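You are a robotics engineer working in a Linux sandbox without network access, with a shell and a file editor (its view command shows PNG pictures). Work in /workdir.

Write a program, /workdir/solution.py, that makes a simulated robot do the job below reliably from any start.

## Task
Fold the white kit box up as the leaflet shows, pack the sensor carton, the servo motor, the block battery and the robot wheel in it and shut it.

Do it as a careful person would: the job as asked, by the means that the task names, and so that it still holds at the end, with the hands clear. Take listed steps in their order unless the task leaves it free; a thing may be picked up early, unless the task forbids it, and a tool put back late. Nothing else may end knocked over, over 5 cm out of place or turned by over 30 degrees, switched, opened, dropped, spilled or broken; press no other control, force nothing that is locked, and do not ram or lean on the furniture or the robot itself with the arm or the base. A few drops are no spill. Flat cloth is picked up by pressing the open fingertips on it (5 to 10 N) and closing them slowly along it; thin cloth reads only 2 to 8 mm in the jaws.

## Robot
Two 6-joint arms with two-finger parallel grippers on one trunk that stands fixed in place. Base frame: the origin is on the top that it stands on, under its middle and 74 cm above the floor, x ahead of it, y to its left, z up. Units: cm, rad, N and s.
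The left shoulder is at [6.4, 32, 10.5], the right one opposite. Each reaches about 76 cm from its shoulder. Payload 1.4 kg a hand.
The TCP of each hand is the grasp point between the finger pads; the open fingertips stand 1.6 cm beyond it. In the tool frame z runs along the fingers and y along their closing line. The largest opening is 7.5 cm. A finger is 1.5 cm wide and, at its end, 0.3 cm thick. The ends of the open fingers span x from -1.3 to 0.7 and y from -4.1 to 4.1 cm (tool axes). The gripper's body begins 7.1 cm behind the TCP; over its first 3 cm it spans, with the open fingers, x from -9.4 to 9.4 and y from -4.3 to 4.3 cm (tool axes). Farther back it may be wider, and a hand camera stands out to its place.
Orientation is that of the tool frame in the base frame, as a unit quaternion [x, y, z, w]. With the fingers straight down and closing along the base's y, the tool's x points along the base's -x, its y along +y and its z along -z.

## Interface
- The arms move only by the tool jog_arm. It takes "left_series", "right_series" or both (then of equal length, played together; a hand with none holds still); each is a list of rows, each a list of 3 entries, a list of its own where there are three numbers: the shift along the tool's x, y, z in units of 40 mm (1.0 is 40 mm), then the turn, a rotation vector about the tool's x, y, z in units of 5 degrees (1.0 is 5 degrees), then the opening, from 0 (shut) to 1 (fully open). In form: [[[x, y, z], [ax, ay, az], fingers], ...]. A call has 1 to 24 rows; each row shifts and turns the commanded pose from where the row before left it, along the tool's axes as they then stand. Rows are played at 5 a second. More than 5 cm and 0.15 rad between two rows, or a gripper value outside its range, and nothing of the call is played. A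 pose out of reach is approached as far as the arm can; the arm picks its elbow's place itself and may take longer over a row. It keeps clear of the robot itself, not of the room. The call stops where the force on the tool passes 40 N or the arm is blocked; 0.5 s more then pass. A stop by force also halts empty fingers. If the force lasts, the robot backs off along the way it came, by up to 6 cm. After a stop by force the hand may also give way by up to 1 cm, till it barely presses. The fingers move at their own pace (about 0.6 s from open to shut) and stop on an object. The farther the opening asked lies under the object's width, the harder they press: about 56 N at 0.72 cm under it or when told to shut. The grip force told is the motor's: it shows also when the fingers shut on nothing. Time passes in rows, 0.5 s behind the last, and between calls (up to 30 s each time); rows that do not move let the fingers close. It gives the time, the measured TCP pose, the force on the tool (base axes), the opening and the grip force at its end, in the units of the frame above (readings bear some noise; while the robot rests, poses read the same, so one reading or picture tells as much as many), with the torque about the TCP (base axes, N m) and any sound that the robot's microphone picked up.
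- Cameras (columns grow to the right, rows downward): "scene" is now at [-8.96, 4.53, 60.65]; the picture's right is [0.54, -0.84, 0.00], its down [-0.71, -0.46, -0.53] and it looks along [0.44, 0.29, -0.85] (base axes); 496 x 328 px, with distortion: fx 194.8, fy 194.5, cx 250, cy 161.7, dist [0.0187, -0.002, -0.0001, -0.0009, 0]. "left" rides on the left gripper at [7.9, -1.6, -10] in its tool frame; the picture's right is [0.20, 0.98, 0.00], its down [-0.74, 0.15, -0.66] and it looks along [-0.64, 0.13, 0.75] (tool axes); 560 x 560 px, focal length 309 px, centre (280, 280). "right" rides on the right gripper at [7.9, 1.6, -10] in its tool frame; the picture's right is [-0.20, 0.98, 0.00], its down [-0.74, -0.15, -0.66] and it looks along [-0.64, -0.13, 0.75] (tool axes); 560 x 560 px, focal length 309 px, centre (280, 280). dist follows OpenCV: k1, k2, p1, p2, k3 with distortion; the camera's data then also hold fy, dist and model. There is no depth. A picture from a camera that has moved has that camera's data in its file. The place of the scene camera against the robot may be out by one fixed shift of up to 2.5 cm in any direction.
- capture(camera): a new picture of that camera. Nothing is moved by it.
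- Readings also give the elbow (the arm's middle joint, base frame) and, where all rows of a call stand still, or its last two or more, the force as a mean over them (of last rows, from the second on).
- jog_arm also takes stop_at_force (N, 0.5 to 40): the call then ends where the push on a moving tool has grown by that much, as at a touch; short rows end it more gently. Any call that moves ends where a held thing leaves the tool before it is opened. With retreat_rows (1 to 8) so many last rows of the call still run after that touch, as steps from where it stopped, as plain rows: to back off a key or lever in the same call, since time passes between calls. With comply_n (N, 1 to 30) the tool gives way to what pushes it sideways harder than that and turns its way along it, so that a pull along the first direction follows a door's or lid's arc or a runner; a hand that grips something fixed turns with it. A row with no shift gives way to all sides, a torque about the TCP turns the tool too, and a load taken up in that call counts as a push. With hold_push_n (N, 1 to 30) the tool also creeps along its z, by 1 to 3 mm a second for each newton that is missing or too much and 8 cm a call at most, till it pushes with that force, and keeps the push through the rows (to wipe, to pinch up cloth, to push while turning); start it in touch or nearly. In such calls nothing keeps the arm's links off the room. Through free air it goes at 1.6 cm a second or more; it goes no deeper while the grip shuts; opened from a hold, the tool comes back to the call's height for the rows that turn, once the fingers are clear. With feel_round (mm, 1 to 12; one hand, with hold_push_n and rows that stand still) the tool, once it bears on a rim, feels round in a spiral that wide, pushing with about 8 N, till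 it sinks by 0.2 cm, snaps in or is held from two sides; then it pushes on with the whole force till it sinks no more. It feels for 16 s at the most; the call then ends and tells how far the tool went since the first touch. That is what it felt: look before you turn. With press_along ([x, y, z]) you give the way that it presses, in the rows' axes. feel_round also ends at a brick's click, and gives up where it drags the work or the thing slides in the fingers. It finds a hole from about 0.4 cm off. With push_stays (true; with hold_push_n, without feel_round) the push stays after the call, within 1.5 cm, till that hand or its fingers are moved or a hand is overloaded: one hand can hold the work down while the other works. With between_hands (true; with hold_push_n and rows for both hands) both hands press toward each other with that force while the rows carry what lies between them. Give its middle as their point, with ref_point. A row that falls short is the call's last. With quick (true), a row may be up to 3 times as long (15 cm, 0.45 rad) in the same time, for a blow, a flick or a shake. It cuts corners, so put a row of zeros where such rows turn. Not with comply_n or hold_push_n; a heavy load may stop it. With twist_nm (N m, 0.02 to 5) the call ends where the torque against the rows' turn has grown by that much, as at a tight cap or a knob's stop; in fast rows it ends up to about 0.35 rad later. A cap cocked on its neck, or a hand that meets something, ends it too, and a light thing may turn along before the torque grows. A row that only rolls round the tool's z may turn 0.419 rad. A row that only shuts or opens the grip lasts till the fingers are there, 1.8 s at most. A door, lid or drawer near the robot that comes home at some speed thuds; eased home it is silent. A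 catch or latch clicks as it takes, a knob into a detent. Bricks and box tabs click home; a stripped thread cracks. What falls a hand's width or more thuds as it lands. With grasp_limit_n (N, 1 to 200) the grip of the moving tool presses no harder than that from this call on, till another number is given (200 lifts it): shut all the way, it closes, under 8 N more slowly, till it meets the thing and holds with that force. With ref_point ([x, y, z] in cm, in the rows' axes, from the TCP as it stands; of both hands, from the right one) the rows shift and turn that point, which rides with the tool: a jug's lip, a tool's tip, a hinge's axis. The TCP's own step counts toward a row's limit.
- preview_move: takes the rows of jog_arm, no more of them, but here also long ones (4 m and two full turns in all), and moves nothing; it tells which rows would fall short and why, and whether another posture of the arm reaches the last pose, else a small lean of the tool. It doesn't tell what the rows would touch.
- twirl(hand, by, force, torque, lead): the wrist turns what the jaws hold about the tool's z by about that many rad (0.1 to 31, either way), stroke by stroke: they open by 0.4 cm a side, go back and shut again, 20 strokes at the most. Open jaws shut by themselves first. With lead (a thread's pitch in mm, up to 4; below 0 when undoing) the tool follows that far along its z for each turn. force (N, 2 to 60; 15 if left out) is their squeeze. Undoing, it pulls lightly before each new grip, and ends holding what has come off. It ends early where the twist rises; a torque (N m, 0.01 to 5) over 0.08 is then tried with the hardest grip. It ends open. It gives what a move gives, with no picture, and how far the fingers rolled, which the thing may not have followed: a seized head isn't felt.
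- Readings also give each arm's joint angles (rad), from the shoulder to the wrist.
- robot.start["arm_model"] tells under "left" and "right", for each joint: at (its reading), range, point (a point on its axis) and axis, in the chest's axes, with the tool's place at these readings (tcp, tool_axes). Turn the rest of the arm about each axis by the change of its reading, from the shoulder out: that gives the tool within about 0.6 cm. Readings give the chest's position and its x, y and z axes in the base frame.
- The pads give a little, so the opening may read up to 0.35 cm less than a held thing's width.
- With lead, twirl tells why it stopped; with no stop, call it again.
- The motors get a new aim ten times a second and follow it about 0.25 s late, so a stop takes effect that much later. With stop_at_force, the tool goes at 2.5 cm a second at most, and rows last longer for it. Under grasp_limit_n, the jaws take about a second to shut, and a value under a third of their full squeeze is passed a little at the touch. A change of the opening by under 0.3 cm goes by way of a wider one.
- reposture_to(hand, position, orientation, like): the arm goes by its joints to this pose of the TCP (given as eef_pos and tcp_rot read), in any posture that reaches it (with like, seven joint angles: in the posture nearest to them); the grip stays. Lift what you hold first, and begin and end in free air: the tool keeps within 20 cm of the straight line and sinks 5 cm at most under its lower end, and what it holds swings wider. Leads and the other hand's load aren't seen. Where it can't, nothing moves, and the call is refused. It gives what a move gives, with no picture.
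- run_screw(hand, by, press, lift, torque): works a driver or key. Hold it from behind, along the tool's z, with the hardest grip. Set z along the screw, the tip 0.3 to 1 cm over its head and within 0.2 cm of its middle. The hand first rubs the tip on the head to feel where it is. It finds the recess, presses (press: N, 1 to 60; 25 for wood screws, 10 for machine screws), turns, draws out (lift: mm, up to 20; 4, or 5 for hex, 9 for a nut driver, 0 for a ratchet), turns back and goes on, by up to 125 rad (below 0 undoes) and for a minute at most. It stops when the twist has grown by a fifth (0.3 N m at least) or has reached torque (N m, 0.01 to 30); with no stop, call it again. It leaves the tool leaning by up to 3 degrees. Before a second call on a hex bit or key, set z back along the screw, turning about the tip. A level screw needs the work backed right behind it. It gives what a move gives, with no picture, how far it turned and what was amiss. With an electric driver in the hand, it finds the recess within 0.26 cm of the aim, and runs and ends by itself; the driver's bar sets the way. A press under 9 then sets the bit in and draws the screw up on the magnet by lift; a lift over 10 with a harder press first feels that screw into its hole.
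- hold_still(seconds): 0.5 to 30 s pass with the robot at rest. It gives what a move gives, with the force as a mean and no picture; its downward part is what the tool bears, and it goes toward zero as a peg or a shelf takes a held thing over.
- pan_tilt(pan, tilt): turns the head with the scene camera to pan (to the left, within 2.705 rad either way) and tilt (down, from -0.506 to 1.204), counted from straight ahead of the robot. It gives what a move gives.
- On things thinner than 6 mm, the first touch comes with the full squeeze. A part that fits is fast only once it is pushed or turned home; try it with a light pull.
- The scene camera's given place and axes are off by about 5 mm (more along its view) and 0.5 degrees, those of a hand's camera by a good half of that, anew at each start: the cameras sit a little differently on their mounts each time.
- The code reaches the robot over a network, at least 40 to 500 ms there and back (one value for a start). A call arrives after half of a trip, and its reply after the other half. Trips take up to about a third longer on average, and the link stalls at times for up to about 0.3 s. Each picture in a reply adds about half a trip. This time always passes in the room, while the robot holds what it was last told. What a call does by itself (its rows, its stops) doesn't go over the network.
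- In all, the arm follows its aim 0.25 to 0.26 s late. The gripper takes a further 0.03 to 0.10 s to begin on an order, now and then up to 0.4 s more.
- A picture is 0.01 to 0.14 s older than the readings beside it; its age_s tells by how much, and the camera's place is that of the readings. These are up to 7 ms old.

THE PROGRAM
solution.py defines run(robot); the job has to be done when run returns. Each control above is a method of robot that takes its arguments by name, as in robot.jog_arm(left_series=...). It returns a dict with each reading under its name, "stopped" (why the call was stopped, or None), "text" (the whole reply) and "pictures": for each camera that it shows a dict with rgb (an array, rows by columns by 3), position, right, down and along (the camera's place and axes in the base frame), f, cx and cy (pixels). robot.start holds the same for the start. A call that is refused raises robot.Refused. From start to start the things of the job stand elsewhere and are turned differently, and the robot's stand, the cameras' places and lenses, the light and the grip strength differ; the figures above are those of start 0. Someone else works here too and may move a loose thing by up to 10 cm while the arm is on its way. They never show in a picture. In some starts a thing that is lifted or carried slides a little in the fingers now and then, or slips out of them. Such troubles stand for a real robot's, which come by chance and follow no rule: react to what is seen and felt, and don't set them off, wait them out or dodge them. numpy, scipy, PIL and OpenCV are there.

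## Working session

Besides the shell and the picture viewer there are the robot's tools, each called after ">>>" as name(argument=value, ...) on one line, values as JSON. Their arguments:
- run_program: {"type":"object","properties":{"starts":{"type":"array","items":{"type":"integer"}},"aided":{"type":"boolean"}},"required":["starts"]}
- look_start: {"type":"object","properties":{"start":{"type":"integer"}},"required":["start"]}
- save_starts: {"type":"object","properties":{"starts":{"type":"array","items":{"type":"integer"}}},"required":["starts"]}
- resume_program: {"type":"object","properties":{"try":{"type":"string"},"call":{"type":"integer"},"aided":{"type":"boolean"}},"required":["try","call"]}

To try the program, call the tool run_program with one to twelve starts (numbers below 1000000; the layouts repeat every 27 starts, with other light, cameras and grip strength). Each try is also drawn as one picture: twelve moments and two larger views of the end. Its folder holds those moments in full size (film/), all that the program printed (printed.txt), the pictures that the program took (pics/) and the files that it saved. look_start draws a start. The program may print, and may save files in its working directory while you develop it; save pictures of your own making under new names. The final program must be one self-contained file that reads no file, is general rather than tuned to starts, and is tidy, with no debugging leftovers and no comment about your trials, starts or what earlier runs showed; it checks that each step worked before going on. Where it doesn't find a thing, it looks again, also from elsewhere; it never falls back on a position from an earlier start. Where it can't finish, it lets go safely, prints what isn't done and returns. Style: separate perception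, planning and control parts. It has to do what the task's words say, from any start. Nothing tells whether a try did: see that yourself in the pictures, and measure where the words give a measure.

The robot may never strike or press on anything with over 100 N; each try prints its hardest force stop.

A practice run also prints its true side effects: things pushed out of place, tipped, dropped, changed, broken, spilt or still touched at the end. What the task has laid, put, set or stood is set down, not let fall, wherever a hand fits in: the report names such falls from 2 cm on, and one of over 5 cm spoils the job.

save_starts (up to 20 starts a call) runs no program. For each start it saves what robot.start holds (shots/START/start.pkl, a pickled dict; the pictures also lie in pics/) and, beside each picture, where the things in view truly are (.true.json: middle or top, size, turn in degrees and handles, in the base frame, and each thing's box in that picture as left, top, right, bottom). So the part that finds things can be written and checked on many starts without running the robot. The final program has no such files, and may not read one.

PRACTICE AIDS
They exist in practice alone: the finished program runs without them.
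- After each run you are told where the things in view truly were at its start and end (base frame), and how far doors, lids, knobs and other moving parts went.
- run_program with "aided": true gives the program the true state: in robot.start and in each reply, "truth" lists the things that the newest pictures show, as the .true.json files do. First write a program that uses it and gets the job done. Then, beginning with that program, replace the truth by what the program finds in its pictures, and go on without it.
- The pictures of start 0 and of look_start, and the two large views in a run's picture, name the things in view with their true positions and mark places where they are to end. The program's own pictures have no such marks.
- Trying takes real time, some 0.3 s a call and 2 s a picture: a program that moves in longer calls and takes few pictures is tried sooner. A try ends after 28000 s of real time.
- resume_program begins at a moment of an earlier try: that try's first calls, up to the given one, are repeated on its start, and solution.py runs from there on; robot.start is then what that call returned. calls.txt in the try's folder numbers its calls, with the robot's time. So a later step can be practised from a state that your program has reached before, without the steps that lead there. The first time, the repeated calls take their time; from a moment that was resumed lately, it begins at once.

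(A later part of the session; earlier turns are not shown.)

```bash
cd /workdir; cat src/c_zplanner.py
```

```text
class Planner:
    """Chooses the hand and the way to do a fold, and where the other hand holds the box down meanwhile."""

    ENOUGH, MOST_LAG = 1.5, 12.0

    def __init__(self, estimate, room):
        self.estimate, self.room, self.rng = estimate, room, np.random.default_rng(0)
        self.lenience = 0.0
        self.forgive()

    @property
    def least(self):
        """The least margin of reach and of room that a way has to have."""
        return np.interp(self.lenience, (1.4, 3.5), (0.3, -0.5))

    def forgive(self):
        self.misgivings, self.bad_holds = collections.Counter(), []

    def distrust(self, task, hand, option, amount):
        """Makes a way that has not worked less likely to be chosen again."""
        self.misgivings[type(task), task.name, hand, str(option)] += amount

    def reach(self, hand, tcp, axes, force):
        """For tool poses in the box frame: the joints' true angles, their aims under the load, and their margin."""
        heading = self.estimate.heading
        tcp, axes = self.estimate.origin + tcp @ heading.T, heading @ axes
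        (q, margin), read = inverse(hand, tcp, axes), self.estimate.joints_for(hand, tcp, axes)
        points, joint_axes, _, _ = arm_chain(hand, q)
        torques = np.stack([(np.cross(a, tcp - c) * (force @ heading.T)).sum(-1) for c, a in zip(points, joint_axes)], -1)
        give = torques / 100 / JOINT_STIFFNESS
        slack = np.min([read - JOINT_MIN, JOINT_MAX - read, read + give - JOINT_MIN, JOINT_MAX - read - give], (0, -1))
        lag = np.linalg.norm(forward(hand, q + give)[0] - tcp, axis=-1)
        return np.stack([q, read + give]), np.min([10 * margin + 0.5, 10 * slack, self.MOST_LAG - lag], 0)

    def space(self, hand, q, opening, panels, skip, shift=0 * X, spin=np.eye(3)):
        """The room that the arm has at these angles and aims, with the box moved so, and the balls that it then fills."""
        centres, radii = arm_balls(hand, q, opening)
        return np.min([self.room.fixed_clearance(centres[0], radii, BLADE_BALLS),
                       body_clearance(hand, centres, radii).min(0),
                       card_clearance((self.room.in_box_frame(centres[0, :, skip:]) - shift) @ spin, radii[skip:], panels)], 0), centres, radii

    def filled(self, hand, stops):
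        """The balls that an arm fills at these stops and at their aims; with no stops, as it is parked."""
        if not stops:
            return PARKED_BALLS[hand]
        *poses, opening = columns(stops)
        return occupied(*arm_balls(hand, self.reach(hand, *poses)[0], opening))

    def ways(self, task):
        """The ways in which a hand can follow one of a task's paths, best first: worth, hand, option, balls."""
        paths = task.paths
        if not paths:
            return []
        ends, (*poses, opening) = np.cumsum([len(path) for *_, path in paths]), columns([stop for *_, path in paths for stop in path])
        panels, found = raised_panels([task.still]), []
        for hand in task.hands:
            (q, margin), other = self.reach(hand, *poses), self.filled(OTHER[hand], task.partner)
            for (cost, option, path), a, b in zip(paths, np.r_[0, ends], ends):
                if margin[a:b].min() > self.least:
                    gaps, centres, radii = self.space(hand, q[:, a:b], opening[a:b], panels, task.touching, *task.box_motion(path))
                    safety = min(margin[a:b].min(), gaps.min() + task.slack, self.ENOUGH)
                    if task.fetching:
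                        safety = min(safety, self.room.box_clearance(*task.fetching[option[:2]], panels).min() - 0.5)
                    balls = np.vstack(centres[:, ::-2]), radii
                    if safety > self.least and (task.hold_on or mutual_clearance(occupied(centres[:, ::-2], radii), other) > ARMS_APART):
                        found.append((safety - cost - self.misgivings[type(task), task.name, hand, str(option)], hand, option, balls))
        return sorted(found, key=lambda way: -way[0])

    def holds(self, hand, task):
        """All ways for a hand to hold the box down for a task, best first: worth, places, axes, points, hovers and balls."""
        places, axes, points, cost = (np.concatenate(parts) for parts in zip(*map(hold_options, task.hold_on)))
        tcp = places - np.einsum('nij,nj->ni', axes, points)
        q, margin = self.reach(hand, tcp, axes, task.hold_force)
        on_the_way = [self.reach(hand, tcp + by, axes, 0 * Z) for by in hovers(places)[:-1]]
        for hover, room in on_the_way:
            margin = np.minimum(margin, room)
            if places[0, 2] > 1:
                margin = np.minimum(margin, body_clearance(hand, *arm_balls(hand, hover[0], 0.0)))
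        ok = np.flatnonzero((margin > self.least) & (self.room.table_margin(self.estimate.origin + places @ self.estimate.heading.T) > 2.5))
        gaps, centres, radii = self.space(hand, q[:, ok], 0.0, raised_panels(task.states, task.hold_clears), 0)
        safety = np.min([margin[ok], gaps, centres[0, :, TIP_BALLS:BLADE_BALLS, 2].min(1) - 0.7], 0)
        cost = cost + np.maximum(q[0, :, 0] - 1.7, 0) + sum(np.linalg.norm(places - place, axis=1) < 2.5 for arm, place in self.bad_holds if arm == hand)
        worth = np.minimum(safety, self.ENOUGH) - cost[ok] - 0.03 * np.linalg.norm(places[ok] - task.near, axis=1)
        order = [i for i in np.argsort(-worth) if safety[i] > self.least]
        balls = np.concatenate(centres[:, order, BLADE_BALLS:-1], 1), np.tile(radii[BLADE_BALLS:-1], 2)
        worth, order = worth[order], ok[order]
        return worth, places[order], axes[order], points[order], np.array([hover[0, order] for hover, _ in on_the_way]), balls

    def with_holder(self, ways, task):
        """The best of these ways together with a place for the other hand."""
        best, holds = (-np.inf, None), {}
        for worth, hand, option, (centres, radii) in ways:
            if OTHER[hand] not in holds:
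                holds[OTHER[hand]] = self.holds(OTHER[hand], task)
            value, places, axes, points, hover, (held, sizes) = holds[OTHER[hand]]
            swept = centres[:, BLADE_BALLS:-1].reshape(-1, 3), np.tile(radii[BLADE_BALLS:-1], len(centres))
            hopeful = np.flatnonzero(worth + value > best[0] + 0.05)
            thick, heavy = swept[1] > 3, sizes > 3
            coarse = mutual_clearance((held[hopeful][:, heavy], sizes[heavy]), (swept[0][thick][::3], swept[1][thick][::3]))
            for chunk in np.array_split(hopeful[coarse > ARMS_APART], max(1, (coarse > ARMS_APART).sum() // 30)):
                if not len(chunk) or worth + value[chunk[0]] < best[0] + 0.05:
                    break
                gap = mutual_clearance((held[chunk], sizes), swept) - ARMS_APART
                if task.holder_moves:
                    gap = np.minimum(gap, 1.5 * mutual_clearance(arm_balls(OTHER[hand], hover[:, chunk], 0.0), (centres[0], radii)).min(0))
                total = np.where(gap > 0, worth + value[chunk] + np.minimum(gap / 1.5 - self.ENOUGH, 0), -np.inf)
                i = chunk[total.argmax()]
                if total.max() > best[0]:
                    best = total.max(), (hand, option, Stop(places[i], axes[i], 0.0, points[i], task.hold_force))
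        return best

    def choose(self, task):
        """The worth of the best way to do a task, and that way: hand, option and the other hand's hold."""
        if any(self.room.table_margin(self.estimate.origin + self.estimate.heading @ point) < 1.5 for point in task.backed):
            return -np.inf, None
        cramped = max(0.5 - self.room.card_room(self.estimate.origin + task.sweep @ self.estimate.heading.T)[1].min(initial=9), 0)
        ways = [(worth - 1.5 * cramped, *way) for worth, *way in self.ways(task)]
        if task.sequel:
            sequels = [task.sequel(*way[1:3]) for way in ways]
            worths = {sequel: self.choose(sequel)[0] - self.ENOUGH * bool(sequel.hold_on) for sequel in set(sequels)}
            ways = sorted(((way[0] + min(worths[sequel] - 0.5, 0) / 2, *way[1:]) for way, sequel in zip(ways, sequels)
                           if np.isfinite(worths[sequel])), key=lambda way: -way[0])
        if task.hold_on:
            return self.with_holder(ways, task)
        return (ways[0][0], (*ways[0][1:3], None)) if ways else (-np.inf, None)

    def grips(self, hand, part, others):
        """The ways in which a hand can take a part up from among others, each with a cost and the balls that the arm fills."""
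        found, solids = [], [Solid(other.corners()) for other in others]
        for option in itertools.product(range(0, 360, 30 if part.round else 90), (0, -15, 15, -30, 30)):
            grip = part.grip(*option).seen_from(part.place, part.axes)
            q = self.estimate.joints_for(hand, grip.tcp + np.outer((0, 3, Pack.HEIGHT), Z), np.array([grip.axes] * 3))
            centres, radii = arm_balls(hand, q, grip.opening)
            reach = 10 * min(inverse(hand, grip.tcp + Pack.HEIGHT * Z, grip.axes)[1], np.minimum(q - JOINT_MIN, JOINT_MAX - q).min())
            room = min(self.room.fixed_clearance(centres[:, BLADE_BALLS:], radii[BLADE_BALLS:]).min(), body_clearance(hand, centres, radii).min(),
                       mutual_clearance((centres, radii), PARKED_BALLS[OTHER[hand]]).min() - ARMS_APART)
            gap = min([(solid.distance(centres) - radii).min() for solid in solids] + [1])
            if min(reach, room) > self.least:
                found.append((abs(option[1]) / 40 + max(1 - reach, 0) + 1.5 * max(0.5 - gap, 0), option, (centres, radii)))
        return found

    def outlooks(self, hand, focus, distances, other, count=3000):
        """Random free postures in which a hand's camera has this point in view above the fingers."""
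        rng = np.random.default_rng(self.rng.integers(1 << 30))
        R = turn(Z, rng.uniform(0, 2 * np.pi, count)) @ turn(Y, rng.uniform(0, 1, count) + np.pi) @ turn(Z, rng.uniform(0, 2 * np.pi, count))
        ray = unit(np.c_[rng.uniform(-0.45, 0.45, count), rng.uniform(-0.55, -0.3, count), np.ones(count)]) @ CAMERA_AXES[hand].T
        p = focus - np.einsum('nij,nj->ni', R, CAMERA_PLACE[hand] + rng.uniform(*distances, (count, 1)) * ray)
        q = self.estimate.joints_for(hand, p, R)
        steep = np.einsum('nj,nj->n', R[:, 2], ray) < -0.65
        ok = np.flatnonzero((inverse(hand, p, R)[1] > 0.05) & (np.minimum(q - JOINT_MIN, JOINT_MAX - q).min(1) > 0.1) & steep)
        ok = ok[self.room.clearance(hand, q[ok], 4.0, other, self.room.panels()) > 2.5]
        return q[ok], p[ok], R[ok]

    def calibration_postures(self, hand, other, count=5):
        """Low postures with the box in view that tell the most about an arm's errors."""
        estimate = self.estimate
        q = self.rng.uniform([-1.4, -0.6, 0.9, -0.3, 0.6, -1.9], [1.5, 1.0, 2.5, 1.45, 2.5, 1.9], (120000, 6))
        p, R = forward(hand, q)
        eyes = p + R @ CAMERA_PLACE[hand]
        x, y, z = np.einsum('nij,ni->jn', R @ CAMERA_AXES[hand], estimate.origin - eyes)
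        in_view = (abs(x) < 0.3 * z) & (abs(y + 0.4 * z) < 0.2 * z) & (np.linalg.norm(estimate.origin - eyes, axis=1) < 32)
        ok = np.flatnonzero(in_view & (abs(p[:, 2] - 10) < 4) & (R[:, 2, 2] < -0.6) & (abs(p[:, 0] - 23) < 15))[:400]
        ok = ok[self.room.clearance(hand, q[ok], FULL_OPENING, other, []) > 2.9][:150]
        observations = [estimate.observation(hand, q[i], eyes[i]) for i in ok]
        at_tips = np.vstack([np.zeros(39)] + [estimate.observation(hand, q[i], p[i])[:3] for i in ok])
        P, noise, chosen = estimate.covariance, 2 * np.diag(estimate.PICTURE_SPREAD ** 2), []
        for _ in range(min(count, len(ok))):
            after = [P - P @ H.T @ np.linalg.solve(H @ P @ H.T + noise, H @ P) for H in observations]
            best = np.argmin(np.tensordot(after, at_tips.T @ at_tips))
            P = after[best]
            chosen.append(q[ok[best]])
        return sorted(chosen, key=lambda q: q[5])

    def overlook(self, hand, place, now, other, elsewhere=False):
        """A posture from which the hand's camera looks steeply down on this place, or None."""
        q, p, R = self.outlooks(hand, place, (23, 30), other)
        steepness = unit(p + R @ CAMERA_PLACE[hand] - place)[:, 2]
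        effort = np.linalg.norm(q - now, axis=1)
        return q[(effort / 10 - 3 * steepness + 3 * elsewhere * (effort < 0.8)).argmin()] if len(q) else None

    def viewpoint(self, hand, hinges, now, other, elsewhere=False):
        """A posture, not far from the present one, from which the box and these hinges show well."""
        placed, estimate = fold(self.estimate.angles), self.estimate
        focus = np.mean([PANELS[name].outline.mean(0) @ placed[name][0][:, :2].T + placed[name][1] for name in hinges] or [-3 * X], 0)
        q, p, R = self.outlooks(hand, estimate.origin + estimate.heading @ (0.75 * focus), (22, 30), other)
        effort = np.linalg.norm((q - now) * [1.5, 1.5, 1.2, 1, 1, 0.5], axis=1)
        costs = {}
        for i in np.argsort(effort + 9 * elsewhere * (effort < 0.7))[:320 if elsewhere else 120:4]:
            view = View.planned(hand, p[i], R[i])
            hide_own_hand(view, p[i], R[i], 0.0)
            hide_robot(view, [other])
            doubt, points = estimate.doubt_after(view, hand, q[i], hinges)
            costs[i] = doubt + 300 / (points + 1) + effort[i] / 4
        return q[min(costs, key=costs.get)] if costs else None

    def merit(self, tasks, pose=None):
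        """How many of these tasks go in a row with the box where it is, or at this pose, give or take a share for how well they go.

        If not even the first one goes, the merit is negative by as much as is missing.
        """
        estimate = copy.copy(self.estimate)
        estimate.x = np.r_[estimate.x[:36], estimate.x[36:] if pose is None else pose]
        planner, worths = copy.copy(self), []
        planner.estimate, planner.room = estimate, copy.copy(self.room)
        planner.room.estimate = estimate
        if pose is not None and Moves.apart(pose, self.estimate.x[36:]) > 3:
            planner.forgive()
        for task in tasks:
            worth = planner.choose(task)[0] - self.ENOUGH * bool(task.hold_on)
            missing = task.least_worth - self.lenience - worth
            if missing > 0:
                break
            worths.append(worth)
        return len(worths) + max(min(worths), -1.5) / 2 if worths else -missing

    def goal_for(self, tasks, moves):
        """The best of the poses to slide the box to for these tasks, or None. Where none is good enough, it asks for less."""
        merits = {}
        for node in itertools.islice(moves.promising(tasks), 60):
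            merits[node] = self.merit(tasks, moves.poses[node])
            if max(merits.values()) > 0.3 + len(tasks) * (1 - len(merits) / 60):
                break
        for _ in range(2):
            if -np.inf < max(merits.values(), default=1) < 0.85:
                around = moves.around(max(merits, key=merits.get))
                merits.update({node: self.merit(tasks, moves.poses[node]) for node in around if node not in merits})
        merits[None] = max(self.merit(tasks[:1]) + 0.2, -2)
        goal = max(merits, key=merits.get)
        if goal is None or merits[goal] < 0:
            self.lenience += min(0.25 - merits[goal], 0.7 if goal is None else 2)
        return goal


class Moves:
    """The poses on the table to which the box can be slid from where it is, and the ways there."""

    AXES = np.arange(12, 39, 2), np.arange(-34, 35, 2), np.radians(np.arange(0, 360, 10))
    SWEET_SPOT = np.array([26, 0])

    def __init__(self, estimate, room, shunned=()):
        self.room, self.now, self.poses = room, estimate.x[36:].copy(), np.stack(np.meshgrid(*self.AXES, indexing='ij'), -1).reshape(-1, 3)
        placed = fold(estimate.angles)
        rim = np.vstack([np.linspace(panel.outline, np.roll(panel.outline, 1, 0), 4)[1:].reshape(-1, 2) @ placed[name][0][:, :2].T + placed[name][1]
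                         for name, panel in PANELS.items()])
        rim = rim[np.unique((rim / [2, 2, 6]).round(), axis=0, return_index=True)[1]]
        things, feet = (gaps.min(-1) for gaps in room.card_room(self.placed(rim)))
        self.footing = room.table_margin(self.placed(PANELS['bottom'].outline @ np.eye(2, 3))).min(-1)
        self.free = (things > 1.5) & (feet > -3) & (self.footing > 1)
        toll = 1 + 15 * np.maximum(2 - things, 0) + np.maximum(1 - feet, 0) + 2 * np.maximum(-1 - self.footing, 0)
        reach = self.reach(Slide(estimate.angles, np.zeros((1, 3))))
        toll += np.maximum(np.hypot(self.poses[:, 0] - 24, self.poses[:, 1] / 2.2) - 9, 0) / 3 + 8 * np.clip(1 - reach, 0, 2)
        self.free &= reach > 0.8
        for pose in shunned:
            self.free &= self.apart(self.poses, pose) > 5
            toll += 30 * (self.apart(self.poses, pose) < 2.3)
        index = np.arange(len(self.poses)).reshape([len(axis) for axis in self.AXES])
        links = []
        for step in itertools.product((-1, 0, 1), repeat=3):
            a, b = index.ravel(), np.roll(index, step, (0, 1, 2)).ravel()
            length = self.apart(self.poses[a], self.poses[b])
            links.append(np.c_[length * (toll[a] + toll[b]) / 2, a, b][length < 5])
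        cost, a, b = np.vstack(links).T
        self.cost, self.before = dijkstra(coo_matrix((cost, (a.astype(int), b.astype(int)))), return_predecessors=True,
                                          indices=self.apart(self.poses, self.now).argmin())

    @staticmethod
    def apart(a, b):
        return np.hypot(np.linalg.norm((a - b)[..., :2], axis=-1), 24 * np.sin((a - b)[..., 2] / 2))

    def placed(self, points):
        return points @ np.swapaxes(turn(Z, self.poses[:, 2]), 1, 2) + (self.poses * [1, 1, 0])[:, None]

    def reach(self, slide):
        """How well the better hand can grip a wall at each pose."""
        margins = [np.zeros(len(self.poses))]
        for hand, (_, option) in itertools.product(HANDS, slide.options[::2]):
            grip = slide.legs(*option)[1][0]
            tcp, axes = self.placed(grip.tcp[None])[:, 0], turn(Z, self.poses[:, 2]) @ grip.axes
            nearest_corner = np.linalg.norm((tcp[:, None] + np.array([(-9, 0, -8), (9, 0, -11)]) @ np.swapaxes(axes, 1, 2) - shoulder(hand))[..., :2], axis=2).min(1)
            margins.append(np.minimum(10 * inverse(hand, tcp, axes)[1], nearest_corner - 12))
        return np.max(margins, 0)

    def promising(self, tasks):
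        """Well spread poses, those first that bring the work between the arms at the least effort."""
        work = self.placed(np.mean([task.middle for task in tasks], 0)[None])[:, 0, :2]
        facing = turn(Z, self.poses[:, 2]) @ np.mean([task.facing for task in tasks], 0)
        cost = np.linalg.norm((work - self.SWEET_SPOT) / [4, 8], axis=1) - 2 * facing[:, 0] + self.cost / 60
        cost -= 2 * tasks[0].crosswise * np.minimum(abs(np.sin(self.poses[:, 2])), 0.85)
        backed = [point for task in tasks for point in task.backed]
        cost[~self.free | (self.room.table_margin(self.placed(np.array([0 * X] + backed))).min(1) < 2.5)] = np.inf
        while np.isfinite(cost.min()):
            best = cost.argmin()
            yield best
            distance = self.apart(self.poses, self.poses[best])
            cost += np.where(distance < 3, np.inf, 1.5 * np.exp(-(distance / 7) ** 2))

    def around(self, node):
        return np.flatnonzero(self.free & (self.apart(self.poses, self.poses[node]) < 3))

    def way_to(self, goal):
        """The poses on the way to a goal, in the box's present frame."""
        nodes = [goal]
        while self.before[nodes[-1]] >= 0:
            nodes.append(self.before[nodes[-1]])
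        way = np.vstack([self.now, self.poses[nodes[-2::-1] or [goal]]]) - self.now
        way[:, 2] = np.unwrap(way[:, 2])
        way[1:-1] = (way[:-2] + way[1:-1] + way[2:]) / 3
        return way[1:] @ turn(Z, self.now[2])
```

```bash
cd /workdir; sed -n 1,330p src/e_job.py
```

```text
# ======================================================================================================
# The job
# ======================================================================================================

class Failed(Exception):
    pass


class Changed(Exception):
    """A look has shown that things are not as a plan took them to be."""


class Job:
    MOST_TIME = 4000

    def __init__(self, robot):
        self.robot, self.estimate = robot, Estimate()
        self.arms, self.room = Arms(robot, self.estimate), Room(self.estimate)
        self.planner = Planner(self.estimate, self.room)
        self.holding, self.parts, self.packed, self.tray = {}, {}, set(), None
        self.lifts, self.tries = collections.Counter(), collections.Counter()
        self.task, self.choice, self.undone, self.shunned, self.doubted = None, None, {}, [], []

    @property
    def angles(self):
        return self.estimate.angles

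    def note(self, tag, hand=None):
        pass

    # --- looking with the head ---

    def head_views(self, pans, tilt=1.0):
        views = []
        for pan in np.clip(pans, -2.7, 2.7):
            self.robot.pan_tilt(pan=float(pan), tilt=tilt)
            views.append(View(self.robot.capture(camera='scene')['pictures']['scene']))
            hide_robot(views[-1], [self.balls(hand) for hand in HANDS])
        return views

    def views_of(self, place, offsets=(-0.5, 0.5)):
        return self.head_views(np.arctan2(place[1], place[0] + 16) + np.array(offsets))

    def scan_room(self):
        """Finds the table, the walls, the blank, the leaflet and the tray; where one does not show, again with the arms drawn in."""
        views = self.head_views(np.linspace(2.4, -2.4, 7))
        edges = table_edges(views)
        self.room.furnish(edges, [beyond(edge, edges, views) for edge in edges])
        leaflet_showed = 0.3
        for tilt in (1.1, 0.9, None):
            (box, box_shows), (tray, tray_shows) = find_box(views, self.angles, edges), find_tray(views, edges)
            self.estimate.place_box(box, 1.0, 0.03)
            self.place_tray(tray)
            for view in views:
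                view.hide(set_at(np.vstack([panel.outline for panel in PANELS.values()]) @ np.eye(2, 3), box))
            leaflet, leaflet_shows = find_leaflet(views, edges, np.array([0 * X, *map(shoulder, HANDS), self.estimate.origin, tray * [1, 1, 0]]))
            if leaflet_shows > leaflet_showed:
                self.room.solids['leaflet'], leaflet_showed = Solid(leaflet + unit(leaflet - leaflet.mean(0))), leaflet_shows
            self.note('room %s box %s %.2f tray %s %.2f leaflet %s %.2f' % (edges[:, 2].round(), box * [1, 1, 57.3], box_shows, tray[:2], tray_shows, leaflet.mean(0)[:2], leaflet_shows))
            if box_shows > 0.5 and tray_shows > 0.4 and (leaflet_shows > 0.4 or tilt != 1.1):
                return
            if tilt:
                self.park_both()
                views = self.head_views(np.linspace(-2, 2, 6), tilt)
        raise Failed('the flat box or the tray is nowhere to be seen')

    def place_tray(self, pose):
        self.tray, self.room.solids['tray'] = pose, Solid(set_at(block(TRAY_SIZE + [1, 1, 1.2]), pose))

    def check_tray(self, views):
        pose, shows = find_tray(views, self.room.table_edges, self.tray)
        if shows > 0.5:
            self.place_tray(pose)

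    def refind_box(self):
        """Seeks the box with the head camera; where it does not show clearly, again with the arms drawn in."""
        for least in (0.6, 0.3):
            views, changes = self.views_of(self.estimate.origin), [{}] + [SPRUNG_LID] * bool(self.angles['lid'] > 75)
            found = [(*find_box(views, {**self.angles, **change}, self.room.table_edges, self.estimate.x[36:]), change) for change in changes]
            pose, shows, change = max(found, key=lambda match: match[1])
            self.note('refind %s %.2f %s' % (pose * [1, 1, 57.3], shows, change or ''))
            if shows > least:
                self.planner.forgive()
                self.expect({name: (angle, 8) for name, angle in change.items()})
                return self.estimate.place_box(pose, 1.0, 0.05)
            self.park_both()

    # --- looking with the hands ---

    def balls(self, hand):
        return arm_balls(hand, self.arms.joints(hand), self.arms.width(hand))

    def hand_view(self, hand):
        view, (p, R) = View(self.robot.capture(camera=hand)['pictures'][hand]), self.arms.pose(hand)
        view.stated = copy.copy(view)
        self.estimate.correct(view, hand, self.arms.joints(hand))
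        hide_own_hand(view, p, R, self.arms.width(hand))
        hide_robot(view, [self.balls(OTHER[hand])])
        if hand in self.arms.carrying:
            view.hide(p + block((5.5, self.arms.width(hand), 2.4)) @ R.T)
        return view

    def look(self, hand):
        """Fits the box in a new picture: True if it matches, False if not, None if too little of it is in view."""
        self.view, q = self.hand_view(hand), self.arms.joints(hand)
        seen = self.estimate.fit_box(self.view, hand, q, 0.63)
        if seen is False:
            self.estimate.doubt_everything()
            seen = self.estimate.fit_box(self.view, hand, q, 0.52)
        return seen

    def confirm(self, hand, hinges=()):
        """Makes sure, just before a hand goes to the card, that the box and these hinges are as planned.

        Where a survey has found the box in place after such a doubt, the view from here is not trusted again.
        """
        pose, angle = self.estimate.x[36:].copy(), sum(self.angles[name] for name in hinges)
        if self.look(hand) is False and not any(arm == hand and Moves.apart(pose, doubted) < 1 for arm, doubted in self.doubted):
            self.doubted.append((hand, pose))
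            raise Changed('the box is not where it was')
        if Moves.apart(pose, self.estimate.x[36:]) > 2.5 or abs(sum(self.angles[name] for name in hinges) - angle) > 9:
            raise Changed('the box has moved')

    def survey(self, hand, hinges=()):
        """Looks at the box from where its place and these hinges show best, and from elsewhere till they are sure."""
        sure = {name: 7.5 if name == 'inner wall' else 4 for name in hinges if name != 'wall top'}
        matches, believed = 0, self.estimate.x[36:].copy()
        for tried in range(7):
            if tried == 3 and OTHER[hand] not in self.arms.carrying:
                self.park_both()
                hand = OTHER[hand]
            q = self.planner.viewpoint(hand, hinges, self.arms.goal[hand], self.balls(OTHER[hand]), tried > 0)
            if q is not None:
                with contextlib.suppress(Blocked):
                    self.go_to(hand, q, 0.0)
            seen = self.look(hand)
            matches += bool(seen)
            if matches > 1 or matches and (tried > 3 or all(self.estimate.angle_spread[name] < limit for name, limit in sure.items())):
                return
            if not matches and tried % 2:
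                self.refind_box()
            elif not matches and tried:
                self.estimate.place_box(believed, 1.5, 0.08)
        raise Failed('the box does not show as it should')

    def calibrate(self, hand):
        """Learns an arm's errors from views of the flat box, and its camera's seat from where the open fingers show."""
        greys = []
        for q in self.planner.calibration_postures(hand, self.balls(OTHER[hand])):
            with contextlib.suppress(Blocked):
                self.go_to(hand, q, FULL_OPENING)
                if self.look(hand) is False:
                    self.refind_box()
                    self.go_to(hand, q, FULL_OPENING)
                    self.look(hand)
                greys.append(self.view.rgb.mean(2))
                stated = self.view.stated, *self.arms.read_pose(hand)
        error = camera_seat_error(np.percentile(greys, 70, axis=0).astype(np.float32), *stated) if greys else None
        if error is not None:
            self.estimate.camera_seat[hand] = error
        self.park(hand)

    def overlook(self, place, elsewhere=False):
        """A view from above of this place with the nearer hand's camera, or with the other's; None if neither gets there."""
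        for hand in sorted(HANDS, key=lambda hand: -SIDE[hand] * place[1]):
            self.park(OTHER[hand])
            q = self.planner.overlook(hand, place * [1, 1, 0], self.arms.goal[hand], self.balls(OTHER[hand]), elsewhere)
            if q is not None:
                with contextlib.suppress(Blocked):
                    self.go_to(hand, q, 0.0)
                    if np.linalg.norm((place - self.estimate.origin)[:2]) < 10:
                        self.look(hand)
                    return self.hand_view(hand)
        return None

    def see_part(self, view, name):
        """The place and the yaw of a part in a hand's view, or None."""
        near = spot_part([view], name, self.room.table_edges)
        if near is not None:
            place, yaw, overlap = fit_part(view, name, near)
            self.note('see %s %s %.0f %.2f' % (name, place[:2], np.degrees(yaw), overlap))
            if overlap > 0.5 and (abs(view.project(place + block((5, 5, 2))) / view.size - 0.5) < 0.5).all():
                return place, yaw
        return None

    def find_parts(self, names, places):
        """Looks for these parts at these places, then all over the table, and then at these places from elsewhere."""
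        def look_at(place, elsewhere=False):
            view = self.overlook(place, elsewhere) if place is not None and missing else None
            for name in list(missing) if view else ():
                if found := self.see_part(view, name):
                    self.parts[name] = Part(name, *found)
                    missing.remove(name)

        missing = list(names)
        for place in places:
            look_at(place)
        if missing:
            self.park_both()
            views = self.head_views((-1.6, -0.8, 0, 0.8, 1.6))
            self.check_tray(views)
            for name in list(missing):
                look_at(spot_part(views, name, self.room.table_edges))
        for place in places * 2:
            look_at(place, True)
        return missing

    # --- moving ---

    def on_box(self, stops):
        return [stop.seen_from(self.estimate.origin, self.estimate.heading) for stop in stops]

    def here(self, hand):
        p, R = self.estimate.true_pose(hand, self.arms.goal[hand])
        heading = self.estimate.heading
        return Stop((p - self.estimate.origin) @ heading, heading.T @ R, self.arms.opening[hand], np.zeros(3))

    def follow(self, hand, stops, grip_limit=None):
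        self.arms.follow({hand: self.on_box(stops)}, grip_limit)

    def glide(self, hand, stops, step=1.5):
        self.follow(hand, through([self.here(hand)] + stops, step))

    def steer(self, hand, stops, growth=lambda stop: stop.force):
        """Pushes card along an arc of stops. The aim stays just ahead of the hand, and the force grows till the card gives."""
        places, offset, share, at = np.array([stop.place for stop in stops]), np.zeros(3), 1.0, 0
        ahead = unit(np.gradient(places, axis=0))
        for _ in stops:
            part = stops[at + 1:at + 3]
            self.follow(hand, [stop.but(place=stop.place + offset, force=stop.force + (share - 1) * growth(stop)) for stop in part])
            lag, give = (vector @ self.estimate.heading for vector in self.arms.lag_and_give(hand, *self.on_box(part[-1:])))
            errors = places - (part[-1].place - lag)
            at = np.linalg.norm(errors[max(at - 2, 0):at + 6], axis=1).argmin() + max(at - 2, 0)
            self.note('steer %d/%d %.1f %s' % (at, len(stops), share, offset.round(1)), hand)
            if at > len(stops) - 3:
                break
            share = np.clip(share + lag @ ahead[at] / (abs(give @ ahead[at]) + 1), 0.4, 2.2)
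            offset = np.clip(0.9 * offset + 0.7 * (errors[at] - ahead[at] * (errors[at] @ ahead[at])), -1.5, 1.5)
        way = unit(stops[-1].force)
        return stops[-1].shifted(offset - way * (offset @ way))

    def lag(self, hand, stop):
        return self.arms.lag_and_give(hand, *self.on_box([stop]))[0] @ self.estimate.heading

    def sag(self, hand, stop):
        return self.lag(hand, stop)[2]

    def missing_force(self, hand, stop):
        """How much harder a hand has to push to get to this stop."""
        way = unit(stop.force)
        lag, give = (vector @ self.estimate.heading @ way for vector in self.arms.lag_and_give(hand, *self.on_box([stop.but(force=way)])))
        return (abs(lag) > 0.08) * lag / (give + 0.05)

    def lean_on(self, hand, stop, seconds):
        """Brings a hand to a stop against the spring of the card and keeps it there, with whatever force that takes."""
        way, force, until = unit(stop.force), 0.8 * np.linalg.norm(stop.force), self.arms.reading['time'] + seconds + 2
        while (left := until - self.arms.reading['time']) > 0.5:
            self.follow(hand, [stop.but(force=force * way)])
            before, force = force, np.clip(force + self.missing_force(hand, stop), 0, 13)
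            if force == before:
                self.arms.wait(np.clip(left - 1, 0.5, 5))

    def go_to(self, hand, q, opening):
        self.let_go(hand)
        width, margin = max(opening, self.arms.width(hand)), 2
        if hand in self.arms.carrying:
            width, margin, opening = FULL_OPENING, 2.6, self.arms.opening[hand]
        for _ in range(2):
            way = self.room.route(hand, self.arms.goal[hand], q, width, self.balls(OTHER[hand]), margin)
            if way is not None:
                return self.arms.travel(hand, way, opening)
            if OTHER[hand] in self.holding or q is PARKED:
                break
            self.park(OTHER[hand])
        raise Blocked(f'no free way for the {hand} arm')

    def fly(self, hand, stop):
        stop, = self.on_box([stop])
        self.go_to(hand, within_limits(hand, self.estimate.joints_for(hand, stop.tcp, stop.axes)), stop.opening)

    def park(self, hand):
        if np.abs(PARKED - self.arms.goal[hand]).max() > 0.01:
            self.go_to(hand, PARKED, self.arms.opening[hand])

    def park_both(self):
        for hand in sorted(HANDS, key=lambda hand: hand in self.holding):
            with contextlib.suppress(Blocked):
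                self.park(hand)
        for hand in HANDS:
            self.park(hand)

    def hold(self, hand, stop):
        now = self.holding.get(hand)
        if now is None or not np.allclose(now.tcp, stop.tcp) or not np.allclose(now.axes, stop.axes):
            self.let_go(OTHER[hand])
            self.park(OTHER[hand])
            self.planner.bad_holds.append((hand, stop.place))
            self.fly(hand, way_into(stop)[0])
            self.planner.bad_holds.pop()
            self.confirm(hand)
            self.planner.bad_holds.append((hand, stop.place))
            self.glide(hand, way_into(stop)[1:-2])
            if stop.place[2] > 1:
                self.arms.settle(hand)
            self.glide(hand, way_into(stop)[-2:])
            self.note('holds', hand)
            self.check_hold(hand, stop)
            self.planner.bad_holds.pop()
        elif not np.allclose(now.force, stop.force):
            self.follow(hand, between(now, stop))
        self.holding[hand] = stop

    def check_hold(self, hand, stop):
        if self.sag(hand, stop) > 1.5:
            raise Blocked(f'the {hand} hand has slipped off')

    def let_go(self, hand):
        stop = self.holding.pop(hand, None)
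        if stop is not None:
            self.follow(hand, through(way_into(stop)[::-1], 2))

    def withdraw(self):
        """Gets both hands off the card after a move has gone wrong."""
        for hand in sorted(HANDS, key=lambda hand: hand in self.holding):
            self.holding.pop(hand, None)
            for _ in range(3):
                now, width = self.here(hand), self.arms.width(hand)
                wider = FULL_OPENING if self.undone else min(width + 2.5, FULL_OPENING)
```

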